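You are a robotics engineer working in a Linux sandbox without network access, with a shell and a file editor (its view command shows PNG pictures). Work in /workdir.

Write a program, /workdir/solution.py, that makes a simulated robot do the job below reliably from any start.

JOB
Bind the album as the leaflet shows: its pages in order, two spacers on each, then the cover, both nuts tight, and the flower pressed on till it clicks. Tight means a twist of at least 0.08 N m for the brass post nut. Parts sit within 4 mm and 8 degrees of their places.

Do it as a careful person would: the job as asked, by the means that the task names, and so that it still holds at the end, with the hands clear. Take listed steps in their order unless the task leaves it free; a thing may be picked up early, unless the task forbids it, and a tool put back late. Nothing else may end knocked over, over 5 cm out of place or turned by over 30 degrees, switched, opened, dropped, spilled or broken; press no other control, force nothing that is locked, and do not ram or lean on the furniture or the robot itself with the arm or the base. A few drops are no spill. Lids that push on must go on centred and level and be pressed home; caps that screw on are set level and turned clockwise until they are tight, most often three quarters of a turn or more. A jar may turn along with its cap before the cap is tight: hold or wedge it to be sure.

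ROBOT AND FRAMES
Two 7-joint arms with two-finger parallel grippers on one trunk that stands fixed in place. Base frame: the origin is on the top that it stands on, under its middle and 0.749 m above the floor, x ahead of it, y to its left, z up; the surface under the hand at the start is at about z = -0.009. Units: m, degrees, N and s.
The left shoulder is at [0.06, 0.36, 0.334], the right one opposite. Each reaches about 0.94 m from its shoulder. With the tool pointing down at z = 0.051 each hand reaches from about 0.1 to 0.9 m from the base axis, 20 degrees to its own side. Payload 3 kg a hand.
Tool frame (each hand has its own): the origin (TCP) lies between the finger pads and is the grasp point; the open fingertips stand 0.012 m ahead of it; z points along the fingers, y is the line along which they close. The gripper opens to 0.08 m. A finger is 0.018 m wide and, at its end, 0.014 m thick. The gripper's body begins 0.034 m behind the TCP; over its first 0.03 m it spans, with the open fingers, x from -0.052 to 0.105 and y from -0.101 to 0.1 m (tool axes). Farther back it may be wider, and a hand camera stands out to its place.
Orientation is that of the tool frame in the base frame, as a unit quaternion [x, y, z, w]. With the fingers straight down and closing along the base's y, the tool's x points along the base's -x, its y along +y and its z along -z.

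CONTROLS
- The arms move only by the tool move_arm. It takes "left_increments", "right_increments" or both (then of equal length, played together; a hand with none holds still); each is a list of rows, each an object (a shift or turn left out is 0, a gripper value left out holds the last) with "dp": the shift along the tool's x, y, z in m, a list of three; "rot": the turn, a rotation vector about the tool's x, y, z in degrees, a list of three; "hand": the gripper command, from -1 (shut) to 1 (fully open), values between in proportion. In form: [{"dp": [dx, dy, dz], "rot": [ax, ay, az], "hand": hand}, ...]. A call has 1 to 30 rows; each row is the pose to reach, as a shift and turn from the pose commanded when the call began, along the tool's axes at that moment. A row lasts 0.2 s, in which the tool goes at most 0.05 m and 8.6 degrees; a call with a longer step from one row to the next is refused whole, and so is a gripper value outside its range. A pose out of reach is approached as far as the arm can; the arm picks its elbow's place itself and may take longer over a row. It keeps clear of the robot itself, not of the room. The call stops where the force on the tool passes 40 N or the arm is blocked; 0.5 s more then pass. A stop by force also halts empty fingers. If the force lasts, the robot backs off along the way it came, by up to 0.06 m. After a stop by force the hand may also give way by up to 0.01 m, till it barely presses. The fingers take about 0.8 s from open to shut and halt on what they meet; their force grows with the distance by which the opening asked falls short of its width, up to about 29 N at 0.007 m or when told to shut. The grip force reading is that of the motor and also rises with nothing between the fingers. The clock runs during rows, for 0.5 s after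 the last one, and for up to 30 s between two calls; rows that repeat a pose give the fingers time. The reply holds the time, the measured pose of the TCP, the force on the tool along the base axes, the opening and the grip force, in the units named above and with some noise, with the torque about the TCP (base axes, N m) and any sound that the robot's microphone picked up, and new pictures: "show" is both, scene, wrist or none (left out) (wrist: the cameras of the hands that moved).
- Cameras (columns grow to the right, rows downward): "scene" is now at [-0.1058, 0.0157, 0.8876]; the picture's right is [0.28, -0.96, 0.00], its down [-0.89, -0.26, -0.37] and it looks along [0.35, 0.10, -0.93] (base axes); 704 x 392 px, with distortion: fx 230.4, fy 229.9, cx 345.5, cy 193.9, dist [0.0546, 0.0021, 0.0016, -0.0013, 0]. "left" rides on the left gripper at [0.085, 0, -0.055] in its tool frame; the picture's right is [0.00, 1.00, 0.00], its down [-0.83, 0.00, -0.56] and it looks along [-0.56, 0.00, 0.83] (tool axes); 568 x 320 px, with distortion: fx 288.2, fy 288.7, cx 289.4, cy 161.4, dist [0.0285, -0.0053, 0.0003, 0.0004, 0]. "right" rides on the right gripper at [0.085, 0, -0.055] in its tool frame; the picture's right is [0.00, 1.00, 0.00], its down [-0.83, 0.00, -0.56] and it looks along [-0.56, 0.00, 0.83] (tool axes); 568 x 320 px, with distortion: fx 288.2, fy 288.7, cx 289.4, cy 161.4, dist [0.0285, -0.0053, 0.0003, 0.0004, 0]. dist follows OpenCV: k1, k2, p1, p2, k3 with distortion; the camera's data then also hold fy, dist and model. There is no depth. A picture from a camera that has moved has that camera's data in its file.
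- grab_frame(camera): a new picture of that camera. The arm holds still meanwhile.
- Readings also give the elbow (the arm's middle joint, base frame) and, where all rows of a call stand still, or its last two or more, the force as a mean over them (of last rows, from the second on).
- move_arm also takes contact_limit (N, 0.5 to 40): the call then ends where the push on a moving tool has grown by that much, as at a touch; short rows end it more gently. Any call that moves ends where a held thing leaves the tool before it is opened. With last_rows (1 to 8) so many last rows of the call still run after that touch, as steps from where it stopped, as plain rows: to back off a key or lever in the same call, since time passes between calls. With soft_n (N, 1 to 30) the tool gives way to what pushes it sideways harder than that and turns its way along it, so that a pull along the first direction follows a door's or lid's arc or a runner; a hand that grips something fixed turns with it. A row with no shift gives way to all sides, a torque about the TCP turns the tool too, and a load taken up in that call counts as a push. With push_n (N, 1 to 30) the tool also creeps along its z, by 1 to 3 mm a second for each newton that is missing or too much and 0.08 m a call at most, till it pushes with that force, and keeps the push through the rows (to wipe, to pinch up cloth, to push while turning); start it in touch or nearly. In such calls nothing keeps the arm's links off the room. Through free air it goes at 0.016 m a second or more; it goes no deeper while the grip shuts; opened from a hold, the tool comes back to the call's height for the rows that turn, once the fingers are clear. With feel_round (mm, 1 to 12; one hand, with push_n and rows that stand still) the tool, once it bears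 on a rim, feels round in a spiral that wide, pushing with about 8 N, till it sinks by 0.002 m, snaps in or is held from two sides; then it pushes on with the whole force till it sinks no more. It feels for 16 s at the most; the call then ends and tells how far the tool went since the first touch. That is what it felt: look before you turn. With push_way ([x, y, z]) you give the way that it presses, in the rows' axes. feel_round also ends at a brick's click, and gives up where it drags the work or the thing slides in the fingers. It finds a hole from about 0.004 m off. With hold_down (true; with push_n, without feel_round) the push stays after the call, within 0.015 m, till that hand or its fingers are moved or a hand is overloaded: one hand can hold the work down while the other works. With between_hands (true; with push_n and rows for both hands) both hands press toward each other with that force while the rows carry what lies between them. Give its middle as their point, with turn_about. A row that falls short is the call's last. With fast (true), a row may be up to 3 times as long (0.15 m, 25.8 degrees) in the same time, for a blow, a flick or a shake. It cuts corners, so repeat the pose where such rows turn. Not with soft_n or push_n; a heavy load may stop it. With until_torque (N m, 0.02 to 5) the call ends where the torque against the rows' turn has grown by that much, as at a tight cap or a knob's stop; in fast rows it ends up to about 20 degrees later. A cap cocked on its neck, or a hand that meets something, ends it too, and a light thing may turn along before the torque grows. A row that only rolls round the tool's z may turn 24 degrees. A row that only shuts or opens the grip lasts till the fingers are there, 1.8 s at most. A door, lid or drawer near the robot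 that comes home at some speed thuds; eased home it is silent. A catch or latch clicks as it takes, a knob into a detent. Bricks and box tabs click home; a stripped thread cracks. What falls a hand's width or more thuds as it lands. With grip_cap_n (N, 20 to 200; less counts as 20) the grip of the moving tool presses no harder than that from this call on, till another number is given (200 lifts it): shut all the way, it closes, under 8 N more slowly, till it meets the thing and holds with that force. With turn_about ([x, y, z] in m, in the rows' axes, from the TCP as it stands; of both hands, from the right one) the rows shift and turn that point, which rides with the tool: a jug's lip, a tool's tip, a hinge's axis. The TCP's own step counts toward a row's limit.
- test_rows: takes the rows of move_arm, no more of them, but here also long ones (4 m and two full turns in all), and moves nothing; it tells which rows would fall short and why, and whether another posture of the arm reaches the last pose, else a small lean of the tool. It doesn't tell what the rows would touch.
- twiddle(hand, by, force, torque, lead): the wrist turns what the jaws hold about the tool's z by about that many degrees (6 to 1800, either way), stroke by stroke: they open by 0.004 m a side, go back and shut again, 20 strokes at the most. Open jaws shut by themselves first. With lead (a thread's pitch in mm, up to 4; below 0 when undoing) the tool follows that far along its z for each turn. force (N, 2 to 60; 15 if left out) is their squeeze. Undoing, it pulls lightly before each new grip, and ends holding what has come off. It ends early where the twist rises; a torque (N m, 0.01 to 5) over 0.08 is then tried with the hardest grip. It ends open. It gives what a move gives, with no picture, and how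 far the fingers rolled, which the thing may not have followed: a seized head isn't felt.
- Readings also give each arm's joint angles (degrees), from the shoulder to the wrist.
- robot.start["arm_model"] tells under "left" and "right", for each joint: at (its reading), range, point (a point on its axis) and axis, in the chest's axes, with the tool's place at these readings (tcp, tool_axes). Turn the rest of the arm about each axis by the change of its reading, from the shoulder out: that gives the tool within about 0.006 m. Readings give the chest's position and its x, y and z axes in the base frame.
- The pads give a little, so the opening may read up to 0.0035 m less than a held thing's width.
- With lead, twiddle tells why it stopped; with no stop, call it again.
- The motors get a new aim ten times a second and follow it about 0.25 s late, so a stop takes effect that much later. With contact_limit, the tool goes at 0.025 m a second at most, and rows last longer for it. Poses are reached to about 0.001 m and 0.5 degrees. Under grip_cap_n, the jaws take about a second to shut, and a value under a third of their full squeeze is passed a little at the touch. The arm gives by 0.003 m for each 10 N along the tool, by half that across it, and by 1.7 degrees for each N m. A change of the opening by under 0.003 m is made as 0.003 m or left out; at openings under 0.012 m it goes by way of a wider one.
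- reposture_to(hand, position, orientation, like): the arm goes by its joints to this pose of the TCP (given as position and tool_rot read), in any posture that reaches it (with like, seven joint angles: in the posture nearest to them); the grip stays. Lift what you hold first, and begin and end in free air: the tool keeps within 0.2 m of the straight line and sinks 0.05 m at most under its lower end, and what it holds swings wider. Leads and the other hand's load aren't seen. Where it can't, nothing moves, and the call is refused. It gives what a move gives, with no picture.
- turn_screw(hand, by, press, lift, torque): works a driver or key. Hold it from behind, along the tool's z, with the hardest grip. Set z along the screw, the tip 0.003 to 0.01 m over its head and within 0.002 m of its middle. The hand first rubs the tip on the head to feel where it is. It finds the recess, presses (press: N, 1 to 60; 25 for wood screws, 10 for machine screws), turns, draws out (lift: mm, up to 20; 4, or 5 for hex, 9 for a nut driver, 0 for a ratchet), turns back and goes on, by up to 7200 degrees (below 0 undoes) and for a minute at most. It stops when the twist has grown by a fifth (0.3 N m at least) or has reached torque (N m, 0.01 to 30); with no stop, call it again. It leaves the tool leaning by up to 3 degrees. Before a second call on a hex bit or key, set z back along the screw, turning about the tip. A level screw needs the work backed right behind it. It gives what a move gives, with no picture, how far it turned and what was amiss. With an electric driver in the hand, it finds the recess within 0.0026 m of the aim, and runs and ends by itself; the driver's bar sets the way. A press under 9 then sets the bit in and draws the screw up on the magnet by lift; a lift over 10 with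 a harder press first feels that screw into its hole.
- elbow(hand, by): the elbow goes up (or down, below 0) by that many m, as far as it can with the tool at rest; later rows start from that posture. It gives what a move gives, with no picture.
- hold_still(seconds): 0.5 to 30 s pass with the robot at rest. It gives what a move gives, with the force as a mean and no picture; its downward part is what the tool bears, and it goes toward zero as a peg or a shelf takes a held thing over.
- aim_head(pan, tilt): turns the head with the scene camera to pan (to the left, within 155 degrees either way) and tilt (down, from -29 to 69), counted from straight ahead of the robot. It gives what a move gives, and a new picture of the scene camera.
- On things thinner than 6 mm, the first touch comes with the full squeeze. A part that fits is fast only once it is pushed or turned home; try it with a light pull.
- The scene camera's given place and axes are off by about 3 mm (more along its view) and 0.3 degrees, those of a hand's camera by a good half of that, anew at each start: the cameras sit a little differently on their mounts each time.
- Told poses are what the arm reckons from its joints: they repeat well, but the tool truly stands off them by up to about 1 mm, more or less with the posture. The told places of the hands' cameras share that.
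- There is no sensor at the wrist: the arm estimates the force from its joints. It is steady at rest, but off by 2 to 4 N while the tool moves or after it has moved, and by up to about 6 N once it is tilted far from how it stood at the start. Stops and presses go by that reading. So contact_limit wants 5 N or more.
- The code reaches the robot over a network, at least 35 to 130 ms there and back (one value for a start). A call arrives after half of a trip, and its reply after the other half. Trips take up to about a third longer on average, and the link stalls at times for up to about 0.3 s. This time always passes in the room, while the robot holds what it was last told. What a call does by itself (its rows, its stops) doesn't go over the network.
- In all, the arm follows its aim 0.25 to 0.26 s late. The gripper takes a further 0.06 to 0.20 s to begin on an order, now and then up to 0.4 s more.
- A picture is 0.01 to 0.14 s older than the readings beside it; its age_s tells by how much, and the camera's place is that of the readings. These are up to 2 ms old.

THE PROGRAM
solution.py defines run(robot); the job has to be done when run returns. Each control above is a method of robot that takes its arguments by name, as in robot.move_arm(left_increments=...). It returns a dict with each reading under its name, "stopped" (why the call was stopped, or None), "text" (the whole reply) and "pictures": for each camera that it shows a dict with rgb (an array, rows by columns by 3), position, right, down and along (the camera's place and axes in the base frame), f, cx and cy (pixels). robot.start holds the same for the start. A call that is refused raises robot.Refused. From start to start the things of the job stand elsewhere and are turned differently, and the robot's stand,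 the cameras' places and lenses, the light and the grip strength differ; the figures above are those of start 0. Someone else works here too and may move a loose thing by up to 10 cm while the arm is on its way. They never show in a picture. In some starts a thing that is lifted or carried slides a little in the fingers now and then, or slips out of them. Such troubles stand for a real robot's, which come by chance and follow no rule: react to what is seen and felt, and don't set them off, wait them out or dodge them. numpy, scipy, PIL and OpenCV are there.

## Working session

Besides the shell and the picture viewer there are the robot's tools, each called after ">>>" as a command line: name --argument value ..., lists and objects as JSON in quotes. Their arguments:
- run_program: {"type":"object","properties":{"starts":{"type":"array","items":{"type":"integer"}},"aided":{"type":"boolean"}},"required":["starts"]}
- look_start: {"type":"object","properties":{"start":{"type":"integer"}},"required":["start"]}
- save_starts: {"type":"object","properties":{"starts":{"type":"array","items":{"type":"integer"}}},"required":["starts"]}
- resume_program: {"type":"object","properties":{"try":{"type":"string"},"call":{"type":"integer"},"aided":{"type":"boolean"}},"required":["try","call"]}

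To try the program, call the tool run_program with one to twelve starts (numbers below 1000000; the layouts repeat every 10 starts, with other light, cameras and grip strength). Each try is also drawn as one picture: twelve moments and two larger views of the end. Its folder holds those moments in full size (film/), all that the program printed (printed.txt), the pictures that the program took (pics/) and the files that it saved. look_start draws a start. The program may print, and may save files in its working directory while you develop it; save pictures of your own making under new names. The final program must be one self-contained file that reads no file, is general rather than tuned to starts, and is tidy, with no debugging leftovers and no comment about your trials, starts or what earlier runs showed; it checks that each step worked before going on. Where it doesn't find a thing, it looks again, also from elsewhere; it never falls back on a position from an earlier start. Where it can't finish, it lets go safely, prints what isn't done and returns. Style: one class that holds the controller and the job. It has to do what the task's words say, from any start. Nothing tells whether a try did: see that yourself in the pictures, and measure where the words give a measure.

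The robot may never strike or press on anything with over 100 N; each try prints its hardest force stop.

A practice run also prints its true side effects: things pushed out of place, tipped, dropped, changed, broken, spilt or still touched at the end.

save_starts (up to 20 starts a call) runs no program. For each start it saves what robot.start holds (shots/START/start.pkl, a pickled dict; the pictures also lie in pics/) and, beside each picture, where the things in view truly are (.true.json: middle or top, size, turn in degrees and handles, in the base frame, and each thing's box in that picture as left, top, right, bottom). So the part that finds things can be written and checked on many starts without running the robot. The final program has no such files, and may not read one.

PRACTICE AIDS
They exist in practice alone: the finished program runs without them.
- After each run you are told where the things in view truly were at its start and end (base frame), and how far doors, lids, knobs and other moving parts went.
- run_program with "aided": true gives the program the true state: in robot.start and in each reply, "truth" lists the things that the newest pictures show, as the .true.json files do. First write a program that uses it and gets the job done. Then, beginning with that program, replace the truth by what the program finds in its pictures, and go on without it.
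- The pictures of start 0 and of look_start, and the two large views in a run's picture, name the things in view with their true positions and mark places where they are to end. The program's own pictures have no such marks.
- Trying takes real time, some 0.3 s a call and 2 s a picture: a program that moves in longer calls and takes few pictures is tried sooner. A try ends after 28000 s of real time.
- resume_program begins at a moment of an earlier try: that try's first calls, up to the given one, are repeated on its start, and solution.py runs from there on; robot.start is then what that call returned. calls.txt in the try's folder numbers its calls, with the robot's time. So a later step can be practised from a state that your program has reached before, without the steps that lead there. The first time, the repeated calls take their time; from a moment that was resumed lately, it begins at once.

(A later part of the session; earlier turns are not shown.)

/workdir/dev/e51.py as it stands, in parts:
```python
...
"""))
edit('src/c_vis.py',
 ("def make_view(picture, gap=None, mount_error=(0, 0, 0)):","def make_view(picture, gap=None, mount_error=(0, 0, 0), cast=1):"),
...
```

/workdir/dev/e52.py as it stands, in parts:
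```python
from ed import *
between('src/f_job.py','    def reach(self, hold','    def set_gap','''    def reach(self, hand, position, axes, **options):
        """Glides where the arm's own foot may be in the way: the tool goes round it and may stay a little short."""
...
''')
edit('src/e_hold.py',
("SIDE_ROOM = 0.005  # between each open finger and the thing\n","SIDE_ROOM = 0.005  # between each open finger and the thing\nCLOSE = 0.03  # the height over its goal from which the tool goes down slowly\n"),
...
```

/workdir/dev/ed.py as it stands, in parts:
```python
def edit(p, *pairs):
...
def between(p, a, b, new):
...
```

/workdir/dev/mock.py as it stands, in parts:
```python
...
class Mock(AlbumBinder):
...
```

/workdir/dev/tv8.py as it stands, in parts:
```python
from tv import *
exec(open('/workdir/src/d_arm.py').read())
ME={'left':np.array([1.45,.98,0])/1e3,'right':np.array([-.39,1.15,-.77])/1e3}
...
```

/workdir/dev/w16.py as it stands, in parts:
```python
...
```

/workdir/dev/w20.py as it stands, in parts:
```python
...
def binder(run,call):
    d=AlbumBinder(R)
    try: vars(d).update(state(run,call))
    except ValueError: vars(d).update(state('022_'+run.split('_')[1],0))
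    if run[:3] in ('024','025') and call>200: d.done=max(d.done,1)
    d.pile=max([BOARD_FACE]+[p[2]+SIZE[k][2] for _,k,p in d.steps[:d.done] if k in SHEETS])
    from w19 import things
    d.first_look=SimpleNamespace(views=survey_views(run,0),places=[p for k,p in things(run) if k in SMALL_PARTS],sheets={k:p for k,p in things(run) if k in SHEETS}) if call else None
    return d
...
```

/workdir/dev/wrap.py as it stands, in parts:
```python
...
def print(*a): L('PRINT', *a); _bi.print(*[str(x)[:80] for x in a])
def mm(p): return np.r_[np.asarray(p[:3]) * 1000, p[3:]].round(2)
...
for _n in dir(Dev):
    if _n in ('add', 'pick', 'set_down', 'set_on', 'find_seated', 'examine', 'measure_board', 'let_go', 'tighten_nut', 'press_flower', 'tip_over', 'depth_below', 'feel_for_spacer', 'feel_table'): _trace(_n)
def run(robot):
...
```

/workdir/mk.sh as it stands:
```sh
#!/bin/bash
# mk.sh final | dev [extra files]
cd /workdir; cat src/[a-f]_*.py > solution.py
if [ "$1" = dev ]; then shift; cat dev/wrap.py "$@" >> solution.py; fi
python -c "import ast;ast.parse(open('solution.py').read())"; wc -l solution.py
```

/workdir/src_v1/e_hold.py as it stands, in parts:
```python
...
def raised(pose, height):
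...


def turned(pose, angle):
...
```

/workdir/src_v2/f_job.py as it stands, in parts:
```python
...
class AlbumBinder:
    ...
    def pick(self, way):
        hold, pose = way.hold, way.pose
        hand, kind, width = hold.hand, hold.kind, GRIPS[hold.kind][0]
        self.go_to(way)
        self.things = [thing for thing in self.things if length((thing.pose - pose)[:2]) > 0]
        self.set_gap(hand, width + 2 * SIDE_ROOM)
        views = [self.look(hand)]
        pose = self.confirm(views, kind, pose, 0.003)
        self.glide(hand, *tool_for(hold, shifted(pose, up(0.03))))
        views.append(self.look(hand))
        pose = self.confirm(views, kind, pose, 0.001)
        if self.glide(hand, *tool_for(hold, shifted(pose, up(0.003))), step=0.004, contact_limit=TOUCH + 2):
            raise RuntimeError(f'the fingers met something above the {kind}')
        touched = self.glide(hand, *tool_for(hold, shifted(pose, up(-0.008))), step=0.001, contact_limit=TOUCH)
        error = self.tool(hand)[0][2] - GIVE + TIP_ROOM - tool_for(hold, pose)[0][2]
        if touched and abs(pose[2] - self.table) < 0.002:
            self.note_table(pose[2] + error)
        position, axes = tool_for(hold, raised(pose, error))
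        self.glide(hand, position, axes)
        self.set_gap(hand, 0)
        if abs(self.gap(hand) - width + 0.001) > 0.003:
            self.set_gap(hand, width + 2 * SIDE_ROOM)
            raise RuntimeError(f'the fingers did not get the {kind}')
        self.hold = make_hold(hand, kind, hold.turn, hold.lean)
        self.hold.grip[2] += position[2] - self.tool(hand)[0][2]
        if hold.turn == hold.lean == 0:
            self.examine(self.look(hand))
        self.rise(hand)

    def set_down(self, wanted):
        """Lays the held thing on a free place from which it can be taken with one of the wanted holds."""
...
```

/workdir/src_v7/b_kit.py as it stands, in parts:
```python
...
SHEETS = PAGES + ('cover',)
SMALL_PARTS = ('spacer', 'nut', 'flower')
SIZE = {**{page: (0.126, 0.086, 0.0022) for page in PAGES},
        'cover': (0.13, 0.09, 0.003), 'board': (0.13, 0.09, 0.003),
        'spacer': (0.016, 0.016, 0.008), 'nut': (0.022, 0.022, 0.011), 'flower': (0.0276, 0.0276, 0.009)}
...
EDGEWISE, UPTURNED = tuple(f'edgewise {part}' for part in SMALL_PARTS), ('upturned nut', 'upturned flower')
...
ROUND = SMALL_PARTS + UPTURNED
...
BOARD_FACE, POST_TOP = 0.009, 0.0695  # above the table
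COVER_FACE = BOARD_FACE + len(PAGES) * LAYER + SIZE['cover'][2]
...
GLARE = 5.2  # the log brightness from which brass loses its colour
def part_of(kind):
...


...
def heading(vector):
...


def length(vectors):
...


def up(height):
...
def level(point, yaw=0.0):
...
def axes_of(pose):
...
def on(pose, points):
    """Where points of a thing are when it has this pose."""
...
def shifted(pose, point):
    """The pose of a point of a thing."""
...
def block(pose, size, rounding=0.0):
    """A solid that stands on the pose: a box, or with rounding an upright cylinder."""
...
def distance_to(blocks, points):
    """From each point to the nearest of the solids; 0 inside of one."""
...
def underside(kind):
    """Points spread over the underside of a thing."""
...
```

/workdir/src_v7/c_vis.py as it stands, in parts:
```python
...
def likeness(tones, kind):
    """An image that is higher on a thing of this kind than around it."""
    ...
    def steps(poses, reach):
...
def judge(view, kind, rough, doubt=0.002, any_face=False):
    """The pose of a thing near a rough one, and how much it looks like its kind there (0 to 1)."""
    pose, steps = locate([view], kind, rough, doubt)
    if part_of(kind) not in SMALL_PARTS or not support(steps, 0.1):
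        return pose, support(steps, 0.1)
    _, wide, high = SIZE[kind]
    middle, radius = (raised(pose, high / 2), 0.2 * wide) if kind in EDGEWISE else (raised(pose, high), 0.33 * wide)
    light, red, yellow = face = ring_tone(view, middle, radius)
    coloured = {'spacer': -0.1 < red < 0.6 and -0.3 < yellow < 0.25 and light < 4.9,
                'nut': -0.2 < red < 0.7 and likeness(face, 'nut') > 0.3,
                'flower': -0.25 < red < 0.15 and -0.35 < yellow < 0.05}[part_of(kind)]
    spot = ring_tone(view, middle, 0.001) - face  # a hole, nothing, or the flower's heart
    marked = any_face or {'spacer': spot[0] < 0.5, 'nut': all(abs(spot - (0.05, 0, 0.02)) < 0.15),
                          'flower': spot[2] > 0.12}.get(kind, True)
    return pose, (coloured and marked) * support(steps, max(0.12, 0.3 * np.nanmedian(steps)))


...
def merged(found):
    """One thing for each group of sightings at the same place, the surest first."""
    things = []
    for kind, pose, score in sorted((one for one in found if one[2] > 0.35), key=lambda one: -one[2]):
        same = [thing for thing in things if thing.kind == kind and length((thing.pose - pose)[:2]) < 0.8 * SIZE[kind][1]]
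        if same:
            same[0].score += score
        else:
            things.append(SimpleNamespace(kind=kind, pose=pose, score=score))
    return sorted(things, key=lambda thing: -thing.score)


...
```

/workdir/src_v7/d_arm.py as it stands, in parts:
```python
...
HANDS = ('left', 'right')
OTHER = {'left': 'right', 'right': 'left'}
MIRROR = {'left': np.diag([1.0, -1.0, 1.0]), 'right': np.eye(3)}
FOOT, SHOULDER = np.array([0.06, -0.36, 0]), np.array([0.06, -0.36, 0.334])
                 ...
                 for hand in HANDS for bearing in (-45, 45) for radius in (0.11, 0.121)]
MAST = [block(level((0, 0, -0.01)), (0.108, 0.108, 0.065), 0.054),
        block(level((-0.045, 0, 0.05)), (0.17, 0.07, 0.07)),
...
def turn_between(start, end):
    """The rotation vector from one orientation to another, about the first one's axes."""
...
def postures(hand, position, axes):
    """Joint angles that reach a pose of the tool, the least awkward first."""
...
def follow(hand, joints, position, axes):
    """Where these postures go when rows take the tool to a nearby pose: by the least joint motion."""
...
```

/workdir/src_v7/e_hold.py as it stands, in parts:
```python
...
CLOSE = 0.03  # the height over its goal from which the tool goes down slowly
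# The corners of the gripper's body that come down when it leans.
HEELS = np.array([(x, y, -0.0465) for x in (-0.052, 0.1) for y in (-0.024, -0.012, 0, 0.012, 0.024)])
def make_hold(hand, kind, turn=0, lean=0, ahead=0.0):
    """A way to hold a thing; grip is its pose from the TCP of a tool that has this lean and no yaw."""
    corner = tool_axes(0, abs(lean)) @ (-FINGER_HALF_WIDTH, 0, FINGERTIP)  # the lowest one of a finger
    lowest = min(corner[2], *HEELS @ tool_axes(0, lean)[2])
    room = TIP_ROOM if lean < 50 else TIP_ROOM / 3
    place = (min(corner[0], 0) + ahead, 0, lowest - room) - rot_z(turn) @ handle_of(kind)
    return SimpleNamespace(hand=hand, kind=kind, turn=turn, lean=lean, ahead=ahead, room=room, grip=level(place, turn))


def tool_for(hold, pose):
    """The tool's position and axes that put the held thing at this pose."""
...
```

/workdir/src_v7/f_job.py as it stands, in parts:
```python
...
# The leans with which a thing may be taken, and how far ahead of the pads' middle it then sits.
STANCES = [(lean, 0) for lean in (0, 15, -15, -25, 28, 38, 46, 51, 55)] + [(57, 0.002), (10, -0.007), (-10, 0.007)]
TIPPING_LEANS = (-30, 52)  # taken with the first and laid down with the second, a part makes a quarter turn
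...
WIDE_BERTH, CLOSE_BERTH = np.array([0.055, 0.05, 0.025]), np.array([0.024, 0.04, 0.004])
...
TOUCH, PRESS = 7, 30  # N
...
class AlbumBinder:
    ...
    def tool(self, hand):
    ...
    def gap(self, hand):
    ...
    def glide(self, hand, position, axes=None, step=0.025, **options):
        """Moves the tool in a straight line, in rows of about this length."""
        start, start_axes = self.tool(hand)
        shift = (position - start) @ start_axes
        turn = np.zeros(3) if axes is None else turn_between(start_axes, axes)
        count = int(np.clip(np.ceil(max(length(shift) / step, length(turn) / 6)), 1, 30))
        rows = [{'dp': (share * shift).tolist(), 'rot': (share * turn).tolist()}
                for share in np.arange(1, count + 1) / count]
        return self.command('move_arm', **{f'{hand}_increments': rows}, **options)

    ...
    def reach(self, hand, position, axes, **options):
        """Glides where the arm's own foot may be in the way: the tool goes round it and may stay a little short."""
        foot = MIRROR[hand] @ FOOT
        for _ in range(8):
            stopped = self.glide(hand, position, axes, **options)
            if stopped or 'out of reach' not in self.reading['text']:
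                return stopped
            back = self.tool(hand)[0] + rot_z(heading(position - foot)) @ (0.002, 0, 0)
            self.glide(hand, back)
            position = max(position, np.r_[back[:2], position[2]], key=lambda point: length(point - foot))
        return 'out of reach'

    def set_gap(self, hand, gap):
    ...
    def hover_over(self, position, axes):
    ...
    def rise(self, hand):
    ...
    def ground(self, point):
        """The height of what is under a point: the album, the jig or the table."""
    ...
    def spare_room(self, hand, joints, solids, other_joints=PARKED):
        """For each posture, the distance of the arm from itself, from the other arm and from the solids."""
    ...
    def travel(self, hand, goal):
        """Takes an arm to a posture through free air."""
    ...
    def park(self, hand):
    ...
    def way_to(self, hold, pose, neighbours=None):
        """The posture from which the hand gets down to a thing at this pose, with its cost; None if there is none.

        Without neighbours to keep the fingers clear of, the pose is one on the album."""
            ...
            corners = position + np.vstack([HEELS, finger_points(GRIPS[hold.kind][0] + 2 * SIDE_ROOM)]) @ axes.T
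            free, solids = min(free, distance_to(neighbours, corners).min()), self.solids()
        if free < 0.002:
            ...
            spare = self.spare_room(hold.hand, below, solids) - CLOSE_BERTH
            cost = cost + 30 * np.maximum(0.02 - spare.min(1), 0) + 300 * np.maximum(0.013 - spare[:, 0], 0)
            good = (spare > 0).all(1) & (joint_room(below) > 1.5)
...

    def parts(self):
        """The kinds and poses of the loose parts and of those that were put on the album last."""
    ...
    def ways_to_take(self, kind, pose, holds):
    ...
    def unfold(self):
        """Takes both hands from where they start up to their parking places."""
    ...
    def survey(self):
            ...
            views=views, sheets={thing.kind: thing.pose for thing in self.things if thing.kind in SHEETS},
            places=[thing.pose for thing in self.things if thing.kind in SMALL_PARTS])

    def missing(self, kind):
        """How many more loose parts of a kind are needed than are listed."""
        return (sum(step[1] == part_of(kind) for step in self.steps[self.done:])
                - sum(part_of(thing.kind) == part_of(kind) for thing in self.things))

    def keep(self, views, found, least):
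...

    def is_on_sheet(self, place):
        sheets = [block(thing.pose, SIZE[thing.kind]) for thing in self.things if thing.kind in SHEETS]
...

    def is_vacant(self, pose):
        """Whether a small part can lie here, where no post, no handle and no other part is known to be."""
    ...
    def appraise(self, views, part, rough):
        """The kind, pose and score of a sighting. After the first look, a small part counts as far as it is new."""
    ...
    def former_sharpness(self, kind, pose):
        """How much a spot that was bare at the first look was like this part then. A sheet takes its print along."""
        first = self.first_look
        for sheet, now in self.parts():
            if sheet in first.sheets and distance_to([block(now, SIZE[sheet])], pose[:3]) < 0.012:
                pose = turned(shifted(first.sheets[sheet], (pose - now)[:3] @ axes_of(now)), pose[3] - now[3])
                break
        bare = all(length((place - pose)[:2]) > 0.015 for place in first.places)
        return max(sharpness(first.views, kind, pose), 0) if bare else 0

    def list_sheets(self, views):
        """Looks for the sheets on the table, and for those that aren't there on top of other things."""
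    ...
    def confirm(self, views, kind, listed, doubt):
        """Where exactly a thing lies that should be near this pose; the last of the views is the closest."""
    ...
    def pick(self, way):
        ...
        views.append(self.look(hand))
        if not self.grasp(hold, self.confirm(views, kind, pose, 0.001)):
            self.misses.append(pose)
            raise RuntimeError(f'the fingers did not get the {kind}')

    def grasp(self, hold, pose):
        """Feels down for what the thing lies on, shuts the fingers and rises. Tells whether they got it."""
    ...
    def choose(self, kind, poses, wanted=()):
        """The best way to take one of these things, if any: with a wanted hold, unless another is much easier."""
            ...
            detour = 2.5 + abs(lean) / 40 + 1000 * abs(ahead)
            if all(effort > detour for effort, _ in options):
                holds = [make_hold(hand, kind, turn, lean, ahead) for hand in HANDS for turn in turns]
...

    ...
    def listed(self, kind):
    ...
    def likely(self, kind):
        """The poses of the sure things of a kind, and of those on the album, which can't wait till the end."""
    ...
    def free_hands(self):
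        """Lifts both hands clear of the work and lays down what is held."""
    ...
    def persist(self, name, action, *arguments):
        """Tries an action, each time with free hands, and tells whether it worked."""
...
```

```bash
cd /workdir/dev && python - <<'E'
from ed import *
edit('src/c_vis.py',("""'nut': -0.2 < red < 0.7 and likeness(face, 'nut') > 0.3,""","""'nut': (-0.4 if light > GLARE else -0.2) < red < 0.7 and likeness(face, 'nut') > 0.3,"""))
edit('src/d_arm.py',("""MAST = [block(level((0, 0, -0.01))""","""PILLARS = [up(0)] + [MIRROR[hand] @ FOOT for hand in HANDS]
MAST = [block(level((0, 0, -0.01))"""))
edit('src/e_hold.py',("""# The corners of the gripper's body""","""DRAG_LEAN, DRAG = 58, (0.03, 0, 0)  # with this lean the fingers only press on a part and drag it toward the wrist
# The corners of the gripper's body"""),
("""    return SimpleNamespace(hand=hand, kind=kind, turn=turn""","""    if lean == DRAG_LEAN:
        place = corner - (SIZE[kind][0] / 5, 0, SIZE[kind][2])
    return SimpleNamespace(hand=hand, kind=kind, turn=turn"""))
edit('src/f_job.py',
("""STANCES = [(lean, 0) for lean in (0, 15, -15, -25, 28, 38, 46, 51, 55)] + [(57, 0.002), (10, -0.007), (-10, 0.007)]""",
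 """STANCES = [(lean, 0) for lean in (0, 15, -15, -25, 28, 38, 46, 51, 55, DRAG_LEAN)] + [(10, -0.007), (-10, 0.007)]"""),
('''        """Glides where the arm's own foot may be in the way: the tool goes round it and may stay a little short."""
        foot = MIRROR[hand] @ FOOT
''','''        """Glides where a foot of the robot may be in the way: the tool goes round it and may stay a little short."""
        foot = min(PILLARS, key=lambda pillar: length(pillar - position))
'''),
("""            free, solids = min(free, distance_to(neighbours, corners).min()), self.solids()""",
"""            if hold.lean == DRAG_LEAN:
                corners = np.vstack([corners, on(pose, underside(hold.kind) + DRAG)])
            free, solids = min(free, distance_to(neighbours, corners).min()), self.solids()"""),
("""300 * np.maximum(0.013 - spare[:, 0], 0)""","""300 * np.maximum(0.013 - spare[:, :2].min(1), 0)"""),
("""            if all(effort > detour for effort, _ in options):""",
 """            if lean != (55 if kind in ROUND else DRAG_LEAN) and all(effort > detour for effort, _ in options):"""),
("""        if not self.grasp(hold, self.confirm(views, kind, pose, 0.001)):
            self.misses.append(pose)
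            raise RuntimeError(f'the fingers did not get the {kind}')
""",'''        pose = self.confirm(views, kind, pose, 0.001)
        if hold.lean == DRAG_LEAN:
            self.pick(self.drag_out(hold, pose))
        elif not self.grasp(hold, pose):
            self.misses.append(pose)
            raise RuntimeError(f'the fingers did not get the {kind}')

    def drag_out(self, hold, pose):
        """Drags a part out from where it is too hemmed in for a grip, and gives the way to take it then."""
        hand, free = hold.hand, shifted(pose, DRAG)
        self.set_gap(hand, 0)
        self.reach(hand, *tool_for(hold, raised(pose, 0.003)), step=0.004, contact_limit=TOUCH + 2)
        self.reach(hand, *tool_for(hold, raised(pose, -0.004)), step=0.001, contact_limit=TOUCH)
        self.glide(hand, self.tool(hand)[0] + (free - pose)[:3] - up(0.001), step=0.003)
        self.rise(hand)
        way = self.choose(hold.kind, [free])
        if not way:
            raise RuntimeError(f'the {hold.kind} is still out of reach')
        return way
'''),
("""            places=[thing.pose for thing in self.things if thing.kind in SMALL_PARTS])""",
"""            places=[thing.pose for thing in self.things if thing.kind in SMALL_PARTS],
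            complete=[kind for kind in SMALL_PARTS if len(self.likely(kind)) == self.needed(kind)])"""),
('''    def missing(self, kind):
        """How many more loose parts of a kind are needed than are listed."""
        return (sum(step[1] == part_of(kind) for step in self.steps[self.done:])
                - sum(part_of(thing.kind) == part_of(kind) for thing in self.things))
''','''    def needed(self, kind):
        return sum(step[1] == part_of(kind) for step in self.steps[self.done:])

    def missing(self, kind):
        """How many more loose parts of a kind are needed than are listed."""
        return self.needed(kind) - sum(part_of(thing.kind) == part_of(kind) for thing in self.things)
'''),
("""        first = self.first_look
        for sheet, now in self.parts():
            if sheet in first.sheets and distance_to([block(now, SIZE[sheet])], pose[:3]) < 0.012:
                pose = turned(shifted(first.sheets[sheet], (pose - now)[:3] @ axes_of(now)), pose[3] - now[3])
                break
        bare = all(length((place - pose)[:2]) > 0.015 for place in first.places)
""","""        first = self.first_look
        bare = part_of(kind) in first.complete
        for sheet, now in self.parts():
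            if sheet in first.sheets and distance_to([block(now, SIZE[sheet])], pose[:3]) < 0.012:
                pose = turned(shifted(first.sheets[sheet], (pose - now)[:3] @ axes_of(now)), pose[3] - now[3])
                bare = True
                break
        bare &= all(length((place - pose)[:2]) > 0.015 for place in first.places)
"""))
between('src/f_job.py','''        things = []
        for sighting in found:''','''    def is_on_sheet''','''        def enter(thing, bar):
            if thing.score > bar and self.missing(thing.kind) and (thing.kind in SHEETS or self.is_vacant(thing.pose)):
                self.things.append(thing)

        things = []
        for sighting in found:
            if self.missing(sighting.kind):
                kind, pose, score = self.appraise(views, sighting.kind, sighting.pose)
                score -= 0.06 * sum(length((pose - miss)[:2]) < 0.01 for miss in self.misses)
                score -= 0.2 * (kind in EDGEWISE and pose[2] < self.ground(pose) - 0.005)  # too flat
                if kind not in SHEETS or on(pose, underside(kind))[:, 2].max() < self.table + 0.006:
                    pose = level(np.r_[pose[:2], self.ground(pose)], pose[3])
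                things.append(SimpleNamespace(kind=kind, pose=pose, score=score))
                enter(things[-1], 0.99 + self.is_on_sheet(pose))
        for thing in sorted(things, key=lambda one: 0.1 * self.is_on_sheet(one.pose) - one.score):
            enter(thing, least)

''')
E
cat x1.py 2>/dev/null | head -30; ls x*.py; grep -n "def state" -A8 u.py
```

```text
def upset(d, kind, times):
    """dev: makes a part stand on edge or lie upside down"""
    first = [make_hold(h, kind, 0, -30) for h in HANDS]
    d.pick(d.lay_ready(kind, first))
    for k in (f'edgewise {kind}', f'upturned {kind}')[:times]:
        holds = [make_hold(h, k) for h in HANDS]
        if k in UPTURNED: d.pick(d.lay_ready(e, [make_hold(h, e) for h in HANDS]))
        d.hold = make_hold(d.hold.hand, k, 0, 52); d.hold.grip[0] = -0.0106
        d.set_down(holds); e = k
def drop_on_album(d, kind, place):
    way = d.fetch(kind, d.deliveries(kind, np.r_[place, 0.07]))
    d.hold = None; d.open_for(way.hold.hand, kind)
def experiment(d):
    d.persist('a', d.get_ready)
    d.persist('b', d.add, *d.steps[0][1:])
    for kind, times in (('flower', 1 + int(d.board[1] > 0)), ('nut', 2), ('nut', 1), ('spacer', 1), ('spacer', 1)):
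        try: upset(d, kind, times)
        except RuntimeError as e: L('RESULT', kind, e); d.free_hands(); d.survey()
    drop_on_album(d, 'spacer', [(-0.033, 0.005),(-0.05,0),(-0.03,-0.03),(0.02,0.035)][int(abs(d.board[0])*1e4)%4])
    L('RESULT staged', d.robot.n)
    for _ in range(3): d.persist('stock', d.take_stock)
    for step in d.steps[1:3]: d.persist(step[0], d.add, *step[1:])
    d.survey()
x1.py
x2.py
x3.py
x4.py
50:def state(run, call=10**9):
51-    fs=glob.glob(f'/workdir/runs/{run.replace("_","_start")}/state_*.pkl'); n=lambda f:int(f.split('_')[-1][:-4])
52-    return pickle.load(open(max([f for f in fs if n(f)<=call] or [min(fs,key=n)],key=n),'rb'))
```

```bash
cd /workdir/dev && sed -i "s/sheets={k:p for k,p in things(run) if k in SHEETS})/sheets={k:p for k,p in things(run) if k in SHEETS},complete=SMALL_PARTS)/" w20.py && cat > w51.py <<'E'
from mock import *
for L in range(10):
    m=Mock(L); out=[]
    for t in list(m.things):
        if t.kind in SHEETS: continue
        allt=m.things; res=[]
        for things,pile in ((allt,BOARD_FACE),([t],COVER_FACE)):
            m.things=things; m.pile=pile; w=m.choose(t.kind,[t.pose]); res.append(w and (w.hold.hand[0],w.hold.lean,w.hold.ahead,round(w.pose[3]),round(w.cost,1)))
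        m.things=allt
        if any(r is None or r[1]>45 or r[2] for r in res): print(L,t.kind,mm(t.pose)[:2].round(),*res)
E
OMP_NUM_THREADS=1 timeout 570 python w51.py
```

```text
Traceback (most recent call last):
  File "/workdir/dev/w51.py", line 10, in <module>
    if any(r is None or r[1]>45 or r[2] for r in res): print(L,t.kind,mm(t.pose)[:2].round(),*res)
                                                                      ^^
NameError: name 'mm' is not defined. Did you mean: 'm'?
```

```bash
cd /workdir/dev && sed -i 's/mm(t.pose)\[:2\].round()/(t.pose[:2]*1000).round()/; s/for L in range(10):/for L in map(int,sys.argv[1:]):/' w51.py && (OMP_NUM_THREADS=1 timeout 570 python w51.py 0 1 2 3 4 > /tmp/m1.txt & OMP_NUM_THREADS=1 timeout 570 python w51.py 5 6 7 8 9 >/tmp/m2.txt; wait); cat /tmp/m[12].txt
```

```text
1 spacer [ 446. -110.] ('r', 0, 0, 354, 0.7) None
1 spacer [ 370. -162.] ('r', 0, 0, 87, 1.5) ('r', 58, 0, 282, 4.0)
2 spacer [430. 162.] ('l', 0, 0, 4, 0.9) None
2 spacer [ 73. -14.] ('l', 58, 0, -20, 2.2) ('l', 58, 0, -20, 2.2)
3 spacer [148. 255.] ('l', 46, 0, 355, 0.9) ('l', 46, 0, 310, 0.2)
4 nut [184. 302.] ('l', 46, 0, 290, 1.2) ('l', 46, 0, 20, 1.4)
4 spacer [325. 335.] ('l', 58, 0, 87, 2.7) ('l', 58, 0, 87, 2.7)
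4 spacer [235. 280.] ('l', 28, 0, 338, 0.8) None
5 spacer [461. -23.] ('r', 0, 0, 10, 0.6) None
5 spacer [ 168. -405.] ('r', 58, 0, -22, 0.4) ('r', 58, 0, -22, 0.4)
6 spacer [303. 527.] ('l', 28, 0, 109, 2.9) ('l', 58, 0, 94, 2.1)
6 spacer [447. 430.] ('l', 0, 0, 360, 1.8) None
6 spacer [137. 280.] ('l', 58, 0, -36, 0.5) ('l', 58, 0, -36, 0.5)
7 spacer [440. 123.] ('l', 0, 0, -12, 0.0) None
8 nut [ 158. -401.] ('r', 58, 0, -11, 2.0) ('r', 58, 0, -26, 0.4)
9 spacer [ 231. -298.] ('l', -15, 0, 243, 1.2) ('r', 46, 0, 303, 1.2)
9 spacer [ 311. -290.] ('l', 15, 0, 481, 1.3) ('r', 58, 0, 301, 1.6)
9 spacer [ 414. -155.] ('r', 0, 0, 367, 0.9) None
```

```bash
cd /workdir && cat > dev/x5.py <<'E'
def experiment(d):
    d.persist('a', d.get_ready)
    def fetch(way):
        try: d.pick(way); L('RESULT got', d.hold.kind, d.hold.lean, d.gap(d.hold.hand))
        except RuntimeError as e: L('RESULT', e); print(e)
        d.free_hands()
    for P in ((.073, -.014), (.325, .335), (.168, -.405), (.137, .28), (.158, -.401)):
        for t in list(d.things):
            if length(t.pose[:2] - P) < .006 and (way := d.choose(t.kind, [t.pose])): fetch(way)
    for kind in ('flower', 'nut', 'spacer'):
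        ways = [w for p in d.listed(kind)[:3] for w in d.ways_to_take(kind, p, [make_hold(h, kind, 0, DRAG_LEAN) for h in HANDS])]
        if ways: fetch(min(ways, key=d.effort))
E
sed -i "s/'feel_table'): _trace/'feel_table', 'drag_out'): _trace/" dev/wrap.py; ./mk.sh dev dev/x5.py
```

```text
1682 solution.py
```

>>> run_program --starts '[72,104,105,106,96,108]' --aided true

```text
start 72: the program ran to its end; ended at 244 s after 119 calls; force stops 0; side effects: none; picture: runs/033_start72/film.png
truly, at the start (base frame, m): pink album page middle [0.419, 0.423, 0.001], turned -133.0 degrees; brown spacer middle [0.427, -0.118, 0.0], turned -143.0 degrees; yellow album page middle [0.252, 0.336, 0.001], turned 9.0 degrees; brown spacer middle [0.279, 0.036, 0.0], turned 86.0 degrees; brown spacer middle [0.246, -0.062, 0.0], turned 82.0 degrees; green album page middle [0.35, -0.273, 0.001], turned 141.0 degrees; brown spacer middle [0.134, 0.038, 0.0], turned -64.0 degrees; brown spacer middle [0.258, -0.157, 0.0], turned 113.0 degrees; blue album page middle [0.256, 0.47, 0.001], turned 90.0 degrees; brown spacer middle [0.166, 0.077, 0.0], turned -111.0 degrees; brown spacer middle [0.226, -0.028, 0.0], turned -66.0 degrees; orange album page middle [0.11, 0.179, 0.001], turned -126.0 degrees; brown spacer middle [0.463, -0.166, 0.0], turned 27.0 degrees; teal front cover middle [0.372, -0.012, 0.001], turned -83.0 degrees; brass post nut middle [0.338, -0.129, 0.001], turned 97.0 degrees; brass post nut middle [0.222, -0.208, 0.001], turned 45.0 degrees
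truly, at the end (base frame, m): pink album page middle [0.419, 0.423, 0.001], turned -133.0 degrees; brown spacer middle [0.149, -0.029, 0.0], turned -146.0 degrees; brown spacer middle [0.427, -0.118, 0.0], turned -143.0 degrees; yellow album page middle [0.252, 0.336, 0.001], turned 9.0 degrees; brown spacer middle [0.246, -0.062, 0.0], turned 82.0 degrees; green album page middle [0.35, -0.273, 0.001], turned 141.0 degrees; brown spacer middle [0.134, 0.038, 0.0], turned -64.0 degrees; brown spacer middle [0.258, -0.157, 0.0], turned 113.0 degrees; blue album page middle [0.256, 0.47, 0.001], turned 90.0 degrees; brown spacer middle [0.166, 0.077, 0.0], turned -111.0 degrees; brown spacer middle [0.226, -0.028, 0.0], turned -66.0 degrees; orange album page middle [0.11, 0.179, 0.001], turned -126.0 degrees; brown spacer middle [0.463, -0.166, 0.0], turned 27.0 degrees; teal front cover middle [0.372, -0.012, 0.001], turned -83.0 degrees; brass post nut middle [0.351, -0.142, 0.001], turned 98.0 degrees; brass post nut middle [0.222, -0.208, 0.001], turned 45.0 degrees
the flower is no longer where it was
the nut is no longer where it was
the spacer is no longer where it was

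start 104: the program ran to its end; ended at 256 s after 117 calls; force stops 0; side effects: none; picture: runs/033_start104/film.png
truly, at the start (base frame, m): pink album page middle [0.521, 0.648, -0.002], turned -137.0 degrees; green album page middle [0.537, -0.149, -0.002], turned 161.0 degrees; orange album page middle [0.341, 0.494, -0.002], turned -88.0 degrees; teal front cover middle [0.392, 0.031, -0.001], turned -81.0 degrees; brass post nut middle [0.136, -0.179, -0.001], turned 79.0 degrees; brass post nut middle [0.184, 0.302, -0.001], turned 5.0 degrees; white flower middle [0.34, -0.249, -0.002], turned 49.0 degrees; album leaflet middle [0.612, 0.297, 0.126], turned -87.0 degrees; teal back board middle [0.351, 0.243, 0.03], turned -90.0 degrees
truly, at the end (base frame, m): pink album page middle [0.521, 0.648, -0.002], turned -137.0 degrees; brown spacer middle [0.193, 0.076, -0.003], turned 57.0 degrees; yellow album page middle [0.201, 0.418, -0.002], turned -133.0 degrees; brown spacer middle [0.287, -0.02, -0.003], turned -108.0 degrees; brown spacer middle [0.207, 0.182, -0.003], turned 156.0 degrees; green album page middle [0.537, -0.149, -0.002], turned 161.0 degrees; brown spacer middle [0.27, 0.135, -0.003], turned 59.0 degrees; brown spacer middle [0.165, 0.176, -0.003], turned -76.0 degrees; brown spacer middle [0.304, 0.103, -0.003], turned 23.0 degrees; orange album page middle [0.34, 0.509, -0.002], turned -88.0 degrees; brown spacer middle [0.235, 0.28, -0.003], turned 53.0 degrees; brown spacer middle [0.28, -0.059, -0.003], turned -169.0 degrees; teal front cover middle [0.392, 0.031, -0.001], turned -81.0 degrees; brass post nut middle [0.137, -0.179, -0.001], turned 79.0 degrees; brass post nut middle [0.184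, 0.302, -0.001], turned 5.0 degrees; white flower middle [0.339, -0.249, -0.002], turned 49.0 degrees
the spacer is no longer where it was
the flower is no longer where it was
the nut is no longer where it was
the spacer is no longer where it was

start 105: the program ran to its end; ended at 252 s after 122 calls; force stops 0; side effects: none; picture: runs/033_start105/film.png
truly, at the start (base frame, m): pink album page middle [0.451, 0.35, 0.003], turned 75.0 degrees; brown spacer middle [0.461, -0.023, 0.002], turned 10.0 degrees; yellow album page middle [0.284, 0.134, 0.003], turned -85.0 degrees; green album page middle [0.434, -0.38, 0.003], turned 105.0 degrees; blue album page middle [0.261, 0.414, 0.003], turned 33.0 degrees; orange album page middle [0.419, 0.132, 0.003], turned -92.0 degrees; brown spacer middle [0.435, -0.202, 0.002], turned -30.0 degrees; teal front cover middle [0.203, -0.01, 0.003], turned 1.0 degrees; brass post nut middle [0.373, -0.277, 0.003], turned 84.0 degrees; white flower middle [0.391, -0.23, 0.002], turned -155.0 degrees; album leaflet middle [0.599, -0.077, 0.13], turned -91.0 degrees; teal back board middle [0.347, -0.047, 0.035], turned -91.0 degrees
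truly, at the end (base frame, m): yellow album page middle [0.284, 0.134, 0.003], turned -85.0 degrees; brown spacer middle [0.318, -0.302, 0.002], turned 142.0 degrees; green album page middle [0.434, -0.38, 0.003], turned 105.0 degrees; brown spacer middle [0.325, -0.409, 0.002], turned 6.0 degrees; blue album page middle [0.261, 0.414, 0.003], turned 33.0 degrees; orange album page middle [0.419, 0.132, 0.003], turned -92.0 degrees; brown spacer middle [0.435, -0.202, 0.002], turned -30.0 degrees; brown spacer middle [0.299, -0.174, 0.002], turned -77.0 degrees; teal front cover middle [0.203, -0.01, 0.003], turned 1.0 degrees; brass post nut middle [0.377, -0.281, 0.003], turned 84.0 degrees; white flower middle [0.401, -0.235, 0.002], turned -152.0 degrees; teal back board middle [0.347, -0.047, 0.035], turned -91.0 degrees; album leaflet middle [0.599, -0.077, 0.13], turned -91.0 degrees; brass corner cap middle [0.312, -0.604, 0.003], turned -91.0 degrees; white glazed frame middle [0.34, -0.759, 0.004], turned -90.0 degrees; brass corner cap middle [0.367, -0.605, 0.003], turned -91.0 degrees
the spacer is no longer where it was
the flower is no longer where it was
the nut is no longer where it was
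the spacer is no longer where it was

start 106: the program ran to its end; ended at 258 s after 127 calls; force stops 0; side effects: none; picture: runs/033_start106/film.png
truly, at the start (base frame, m): pink album page middle [0.414, 0.601, 0.004], turned -153.0 degrees; brown spacer middle [0.384, 0.331, 0.002], turned -46.0 degrees; green album page middle [0.421, -0.052, 0.004], turned 177.0 degrees; brown spacer middle [0.447, 0.43, 0.002], turned 45.0 degrees; orange album page middle [0.207, 0.606, 0.004], turned 3.0 degrees; teal front cover middle [0.429, 0.228, 0.004], turned -87.0 degrees; brass post nut middle [0.162, 0.004, 0.004], turned 67.0 degrees; brass post nut middle [0.561, 0.127, 0.004], turned 37.0 degrees; white flower middle [0.392, 0.094, 0.003], turned 15.0 degrees; album leaflet middle [0.601, 0.463, 0.131], turned -92.0 degrees; teal back board middle [0.366, 0.434, 0.036], turned -92.0 degrees; brass corner cap middle [0.432, -0.126, 0.004], turned -92.0 degrees; brass corner cap middle [0.377, -0.125, 0.004], turned -92.0 degrees; brass corner cap middle [0.322, -0.123, 0.004], turned -92.0 degrees; brass corner cap middle [0.267, -0.122, 0.004], turned -92.0 degrees
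truly, at the end (base frame, m): pink album page middle [0.414, 0.601, 0.004], turned -153.0 degrees; brown spacer middle [0.137, 0.28, 0.002], turned -66.0 degrees; yellow album page middle [0.194, 0.456, 0.004], turned -107.0 degrees; brown spacer middle [0.344, 0.123, 0.002], turned -153.0 degrees; green album page middle [0.421, -0.052, 0.004], turned 177.0 degrees; brown spacer middle [0.299, 0.093, 0.002], turned -163.0 degrees; brown spacer middle [0.35, 0.682, 0.002], turned 90.0 degrees; brown spacer middle [0.231, 0.323, 0.002], turned -29.0 degrees; teal front cover middle [0.429, 0.228, 0.004], turned -87.0 degrees; brass post nut middle [0.162, 0.004, 0.004], turned 67.0 degrees; brass post nut middle [0.561, 0.127, 0.004], turned 37.0 degrees; white flower middle [0.392, 0.094, 0.003], turned 15.0 degrees; brass corner cap middle [0.377, -0.125, 0.004], turned -92.0 degrees; brass corner cap middle [0.322, -0.123, 0.004], turned -92.0 degrees; brass corner cap middle [0.432, -0.126, 0.004], turned -92.0 degrees; brass corner cap middle [0.267, -0.122, 0.004], turned -92.0 degrees
the spacer is no longer where it was
the flower is no longer where it was
the nut is no longer where it was
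the spacer is no longer where it was

start 96: the program ran to its end; ended at 258 s after 128 calls; force stops 0; side effects: none; picture: runs/033_start96/film.png
truly, at the start (base frame, m): pink album page middle [0.414, 0.601, 0.004], turned -153.0 degrees; brown spacer middle [0.384, 0.331, 0.003], turned -46.0 degrees; brown spacer middle [0.137, 0.28, 0.003], turned -66.0 degrees; brown spacer middle [0.295, 0.293, 0.003], turned -97.0 degrees; brown spacer middle [0.344, 0.124, 0.003], turned -153.0 degrees; green album page middle [0.421, -0.052, 0.004], turned 177.0 degrees; brown spacer middle [0.345, 0.296, 0.003], turned 135.0 degrees; brown spacer middle [0.303, 0.527, 0.003], turned -56.0 degrees; brown spacer middle [0.299, 0.093, 0.003], turned -163.0 degrees; brown spacer middle [0.447, 0.43, 0.003], turned 45.0 degrees; orange album page middle [0.207, 0.606, 0.004], turned 3.0 degrees; brown spacer middle [0.231, 0.323, 0.003], turned -29.0 degrees; brown spacer middle [0.262, 0.199, 0.003], turned 20.0 degrees; teal front cover middle [0.429, 0.228, 0.004], turned -87.0 degrees; brass post nut middle [0.162, 0.004, 0.004], turned 67.0 degrees; brass post nut middle [0.561, 0.127, 0.004], turned 37.0 degrees
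truly, at the end (base frame, m): pink album page middle [0.414, 0.601, 0.004], turned -153.0 degrees; brown spacer middle [0.384, 0.331, 0.003], turned -46.0 degrees; brown spacer middle [0.137, 0.279, 0.003], turned -66.0 degrees; yellow album page middle [0.194, 0.456, 0.004], turned -107.0 degrees; brown spacer middle [0.295, 0.293, 0.003], turned -97.0 degrees; brown spacer middle [0.344, 0.123, 0.003], turned -153.0 degrees; green album page middle [0.421, -0.052, 0.004], turned 177.0 degrees; brown spacer middle [0.345, 0.296, 0.003], turned 135.0 degrees; brown spacer middle [0.303, 0.527, 0.003], turned -56.0 degrees; brown spacer middle [0.299, 0.093, 0.003], turned -163.0 degrees; brown spacer middle [0.525, 0.185, 0.003], turned -16.0 degrees; brown spacer middle [0.231, 0.323, 0.003], turned -29.0 degrees; brown spacer middle [0.262, 0.199, 0.003], turned 20.0 degrees; teal front cover middle [0.429, 0.228, 0.004], turned -87.0 degrees; brass post nut middle [0.162, 0.004, 0.004], turned 67.0 degrees; brass post nut middle [0.561, 0.127, 0.004], turned 37.0 degrees
the spacer is no longer where it was
the flower is no longer where it was
the nut is no longer where it was
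the spacer is no longer where it was

start 108: the program ran to its end; ended at 226 s after 101 calls; force stops 0; side effects: none; picture: runs/033_start108/film.png
truly, at the start (base frame, m): pink album page middle [0.482, 0.176, -0.001], turned 55.0 degrees; yellow album page middle [0.072, -0.156, -0.001], turned 3.0 degrees; brown spacer middle [0.482, -0.16, -0.002], turned -119.0 degrees; green album page middle [0.383, -0.48, -0.001], turned 155.0 degrees; blue album page middle [0.259, 0.082, -0.001], turned 1.0 degrees; orange album page middle [0.279, 0.288, -0.001], turned 153.0 degrees; brown spacer middle [0.49, -0.209, -0.002], turned 86.0 degrees; teal front cover middle [0.36, -0.328, -0.001], turned -9.0 degrees; white flower middle [0.393, -0.624, -0.002], turned -59.0 degrees; album leaflet middle [0.615, -0.165, 0.126], turned -88.0 degrees; teal back board middle [0.342, -0.152, 0.031], turned -88.0 degrees
truly, at the end (base frame, m): pink album page middle [0.482, 0.176, -0.001], turned 55.0 degrees; brown spacer middle [0.206, -0.283, -0.002], turned -86.0 degrees; brown spacer middle [0.32, -0.032, -0.002], turned 70.0 degrees; yellow album page middle [0.072, -0.156, -0.001], turned 3.0 degrees; brown spacer middle [0.454, -0.084, -0.002], turned -22.0 degrees; green album page middle [0.383, -0.48, -0.001], turned 155.0 degrees; brown spacer middle [0.211, -0.241, -0.002], turned -176.0 degrees; blue album page middle [0.259, 0.082, -0.001], turned 1.0 degrees; orange album page middle [0.279, 0.288, -0.001], turned 153.0 degrees; brown spacer middle [0.23, -0.199, -0.002], turned -166.0 degrees; teal front cover middle [0.36, -0.328, -0.001], turned -9.0 degrees; brass post nut middle [0.159, -0.401, -0.001], turned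 -71.0 degrees; teal back board middle [0.342, -0.152, 0.031], turned -88.0 degrees; album leaflet middle [0.615, -0.165, 0.126], turned -88.0 degrees; ink caddy leaflet middle [0.417, 0.821, 0.126], turned -88.0 degrees; oak ink caddy middle [0.208, 0.589, 0.005], turned -88.0 degrees
the nut is no longer where it was
the flower is no longer where it was
the nut is no longer where it was
the spacer is no longer where it was
```

```bash
cd /workdir && for r in 72 105 106; do echo == $r; grep -A7 "^DRAG_OUT" runs/033_start$r/log.txt | grep -E "DRAG|contact_limit': 7|'n': 1[01], 'dp'" | sed "s/'//g; s/move_arm //; s/contact_limit/cl/; s/TEXT stopped.*STOP/STOP/; s/, rot: \[[^]]*\]//; s/  */ /g; s/ T .*q \[[^]]*\]//" | cut -c1-125; done
```

```text
== 72
DRAG_OUT [ 224.53 -267.68 -4.8 44.17 0. 0. ] [call 68 t 153.0 cpu 68]
 #71 right {cl: 7, n: 7, dp: [-5.7, -0.1, 4.0]} t 158.5 [ 232.4 -259.5 18.7] F [-1.8, 0.2, 0.8] STOP stopped in row 6 (right 
 #72 right {n: 11, dp: [-16.8, -0.2, -24.8]} t 161.3 [ 253.5 -240. 17.8] F [-1.3, -2.1, 1.0] 
DRAG_OUT [ 221.75 -208.64 -4.8 90. 0. 0. ] [call 88 t 190.8 cpu 69]
 #91 right {cl: 7, n: 7, dp: [-5.3, -0.1, 3.7]} t 196.0 [ 221.7 -198.4 20.6] F [-0.6, 1.3, 4.6] STOP stopped in row 5 (right 
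 #92 right {n: 11, dp: [-16.7, 0.0, -25.0]} t 198.8 [ 221.8 -168.1 19.6] F [-0.1, -2.2, 0.8] 
DRAG_OUT [246.22 -62. -4.8 315. 0. 0. ] [call 106 t 223.6 cpu 72]
 #109 left {cl: 7, n: 7, dp: [-5.5, -1.1, 4.0]} t 228.9 [252.7 -68.8 18. ] F [-1.6, -0.7, 0.8] STOP stopped in row 6 (left ha
 #110 left {n: 11, dp: [-16.6, 0.1, -25.0]} t 231.8 [273.6 -90.2 17.1] F [-2.6, -0.6, 2.5] 
== 105
DRAG_OUT [ 168.84 -405.59 -2.4 345. 0. 0. ] [call 68 t 160.8 cpu 71]
 #71 right {cl: 7, n: 8, dp: [-6.2, 1.0, 3.7]} t 166.3 [ 177.2 -408.1 19.6] F [0.6, -2.2, 0.8] STOP stopped in row 7 (right h
 #72 right {n: 11, dp: [-16.7, 0.0, -24.9]} t 169.0 [ 205.4 -415.2 18.5] F [0.4, -2.4, -0.8] 
DRAG_OUT [ 391.84 -230.49 -2.4 115.07 0. 0. ] [call 82 t 183.1 cpu 74]
 #85 right {cl: 7, n: 8, dp: [-6.3, 0.4, 3.9]} t 188.7 [ 387.6 -220. 20.7] F [2.6, -1.4, -1.7] STOP stopped in row 7 (right h
 #86 right {n: 11, dp: [-16.7, 0.1, -24.9]} t 191.4 [ 377.7 -202.4 21.4] F [10.7, -22.0, 9.8] 
DRAG_OUT [ 137.11 -503.22 -2.4 330. 0. 0. ] [call 96 t 204.7 cpu 75]
 #99 right {cl: 7, n: 8, dp: [-6.1, -0.5, 3.5]} t 210.4 [ 145.7 -508.2 22.7] F [0.1, -3.7, 1.4] STOP stopped in row 7 (right 
 #100 right {n: 11, dp: [-16.8, -0.1, -24.9]} t 213.2 [ 171.8 -522.7 21.2] F [-0.2, -0.8, -0.8] 
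DRAG_OUT [ 300.07 -174.65 -2.4 315. 0. 0. ] [call 111 t 227.3 cpu 77]
 #114 right {cl: 7, n: 8, dp: [-6.0, 0.2, 3.8]} t 232.7 [ 306.3 -180.7 19.6] F [2.4, -2.1, 1.9] STOP stopped in row 7 (right 
 #115 right {n: 11, dp: [-16.7, 0.0, -24.9]} t 235.5 [ 327.5 -202.1 19. ] F [0.6, -1.7, 1.1] 
== 106
DRAG_OUT [136.66 278.96 -1.6 315. 0. 0. ] [call 70 t 160.1 cpu 65]
 #73 left {cl: 7, n: 7, dp: [-5.6, 0.1, 4.1]} t 165.3 [143.1 272.5 20.8] F [-1.4, -1.8, -0.5] STOP stopped in row 6 (left han
 #74 left {n: 11, dp: [-16.9, 0.1, -24.8]} t 168.1 [164.1 251.8 19.5] F [-1.6, -0.1, -1.1] 
DRAG_OUT [391.19 93.8 -1.6 224.59 0. 0. ] [call 84 t 181.5 cpu 68]
 #87 left {cl: 7, n: 7, dp: [-5.6, 0.4, 2.7]} t 186.6 [383.7 85.8 21.7] F [-0.9, -2.1, 0.9] STOP stopped in row 5 (left hand)
 #88 left {n: 11, dp: [-16.7, -0.2, -25.0]} t 189.4 [362.2 65.4 20.8] F [-0.3, -0.6, -0.1] 
DRAG_OUT [161.54 3.97 -1.6 45. 0. 0. ] [call 101 t 211.5 cpu 69]
 #104 right {cl: 7, n: 7, dp: [-5.2, -0.4, 3.5]} t 216.8 [168.6 10.8 23.4] F [1.0, 1.7, 2.9] STOP stopped in row 6 (right han
 #105 right {n: 11, dp: [-16.8, -0.2, -24.9]} t 219.5 [190.1 31.4 22.4] F [0.2, 0.8, 0.9] 
DRAG_OUT [344.26 122.72 -1.6 315. 0. 0. ] [call 118 t 241.7 cpu 71]
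 #121 left {cl: 7, n: 7, dp: [-5.5, 0.6, 4.2]} t 246.9 [350.5 116. 20.8] F [0.8, 0.4, -0.7] STOP stopped in row 6 (left hand)
 #122 left {n: 11, dp: [-16.7, -0.0, -24.9]} t 249.6 [371.3 95.2 20. ] F [-3.2, -0.1, -2.3] 
```

```bash
cd /workdir && cat > dev/x6.py <<'E'
import re
def experiment(d):
    d.unfold(); d.table = -0.0015
    for hand, P, C in (('left', (.137, .28), (.06, .36)), ('left', (.073, -.014), (0, 0)), ('right', (.158, -.401), (.06, -.36)), ('right', (.137, -.28), (.06, -.36))):
        P, C = np.r_[P, d.table], np.r_[C, d.table]; out = (P - C) / length(P - C); radial = heading(out)
        d.park(OTHER[hand])
        for aside in (0, -.027, .027):
            d.set_gap(hand, .08 if aside else .026)
            for lean in (38, 46, 51, 55):
                res = []
                hold = make_hold(hand, 'spacer', 0, lean); hold.grip[1] += aside
                p, a = tool_for(make_hold(hand, 'spacer', 0, 50), level(P + .05 * out, radial))
                q = postures(hand, d.hover_over(p, a), a); q = q[(d.spare_room(hand, q, MAST) > WIDE_BERTH).all(1)][0]
                d.travel(hand, q); p0, a0 = d.tool(hand)
                for dy in ((-15, 0, 15) if not aside else np.sign(aside) * np.array([0, -15, -30, -45])):
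                    rows = []; shifts = np.arange(30, -28, -2)
                    for s in shifts:
                        p, a = tool_for(hold, level(P + s / 1000 * out, radial + dy))
                        rows.append({'dp': ((p - p0) @ a0).tolist(), 'rot': turn_between(a0, a).tolist()})
                    t = d.robot.r.test_rows(**{hand + '_increments': rows})['text']
                    m = re.search(r'\(row (\d+): ([^;]*)', t); k = int(m.group(1)) - 2 if m else len(rows) - 1
                    p, a = tool_for(hold, level(P + shifts[max(k, 0)] / 1000 * out, radial + dy)); qq = q[None]
                    for _ in range(3): qq = follow(hand, qq, p, a)
                    g = (d.spare_room(hand, qq, MAST)[0] * 1000).round().astype(int)
                    res.append(f"{dy:+.0f}:{shifts[k] if k >= 0 else 'X'}{'' if not m or 'body' in m.group(2) else 'j'}({min(g[0], g[2])})")
                L('RESULT', hand, P[:2], 'aside', aside, 'lean', lean, *res)
E
./mk.sh dev dev/x6.py
```

```text
1696 solution.py
```

>>> run_program --starts '[106]' --aided true

```text
start 106: the program ran to its end; ended at 63 s after 213 calls; force stops 0; side effects: none; picture: runs/034_start106/film.png
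truly, at the start (base frame, m): pink album page middle [0.414, 0.601, 0.004], turned -153.0 degrees; brown spacer middle [0.384, 0.331, 0.002], turned -46.0 degrees; green album page middle [0.421, -0.052, 0.004], turned 177.0 degrees; brown spacer middle [0.447, 0.43, 0.002], turned 45.0 degrees; orange album page middle [0.207, 0.606, 0.004], turned 3.0 degrees; teal front cover middle [0.429, 0.228, 0.004], turned -87.0 degrees; brass post nut middle [0.162, 0.004, 0.004], turned 67.0 degrees; brass post nut middle [0.561, 0.127, 0.004], turned 37.0 degrees; white flower middle [0.392, 0.094, 0.003], turned 15.0 degrees; album leaflet middle [0.601, 0.463, 0.131], turned -92.0 degrees; teal back board middle [0.366, 0.434, 0.036], turned -92.0 degrees; brass corner cap middle [0.432, -0.126, 0.004], turned -92.0 degrees; brass corner cap middle [0.377, -0.125, 0.004], turned -92.0 degrees; brass corner cap middle [0.322, -0.123, 0.004], turned -92.0 degrees; brass corner cap middle [0.267, -0.122, 0.004], turned -92.0 degrees
truly, at the end (base frame, m): pink album page middle [0.414, 0.601, 0.004], turned -153.0 degrees; brown spacer middle [0.384, 0.331, 0.002], turned -46.0 degrees; yellow album page middle [0.194, 0.456, 0.004], turned -107.0 degrees; green album page middle [0.421, -0.052, 0.004], turned 177.0 degrees; brown spacer middle [0.447, 0.43, 0.002], turned 45.0 degrees; teal front cover middle [0.429, 0.228, 0.004], turned -87.0 degrees; brass post nut middle [0.162, 0.004, 0.004], turned 67.0 degrees; brass post nut middle [0.561, 0.127, 0.004], turned 37.0 degrees; white flower middle [0.392, 0.094, 0.003], turned 15.0 degrees; white glazed frame middle [0.348, -0.278, 0.004], turned -91.0 degrees; teal shadow case middle [0.341, -0.536, 0.029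], turned -92.0 degrees
```

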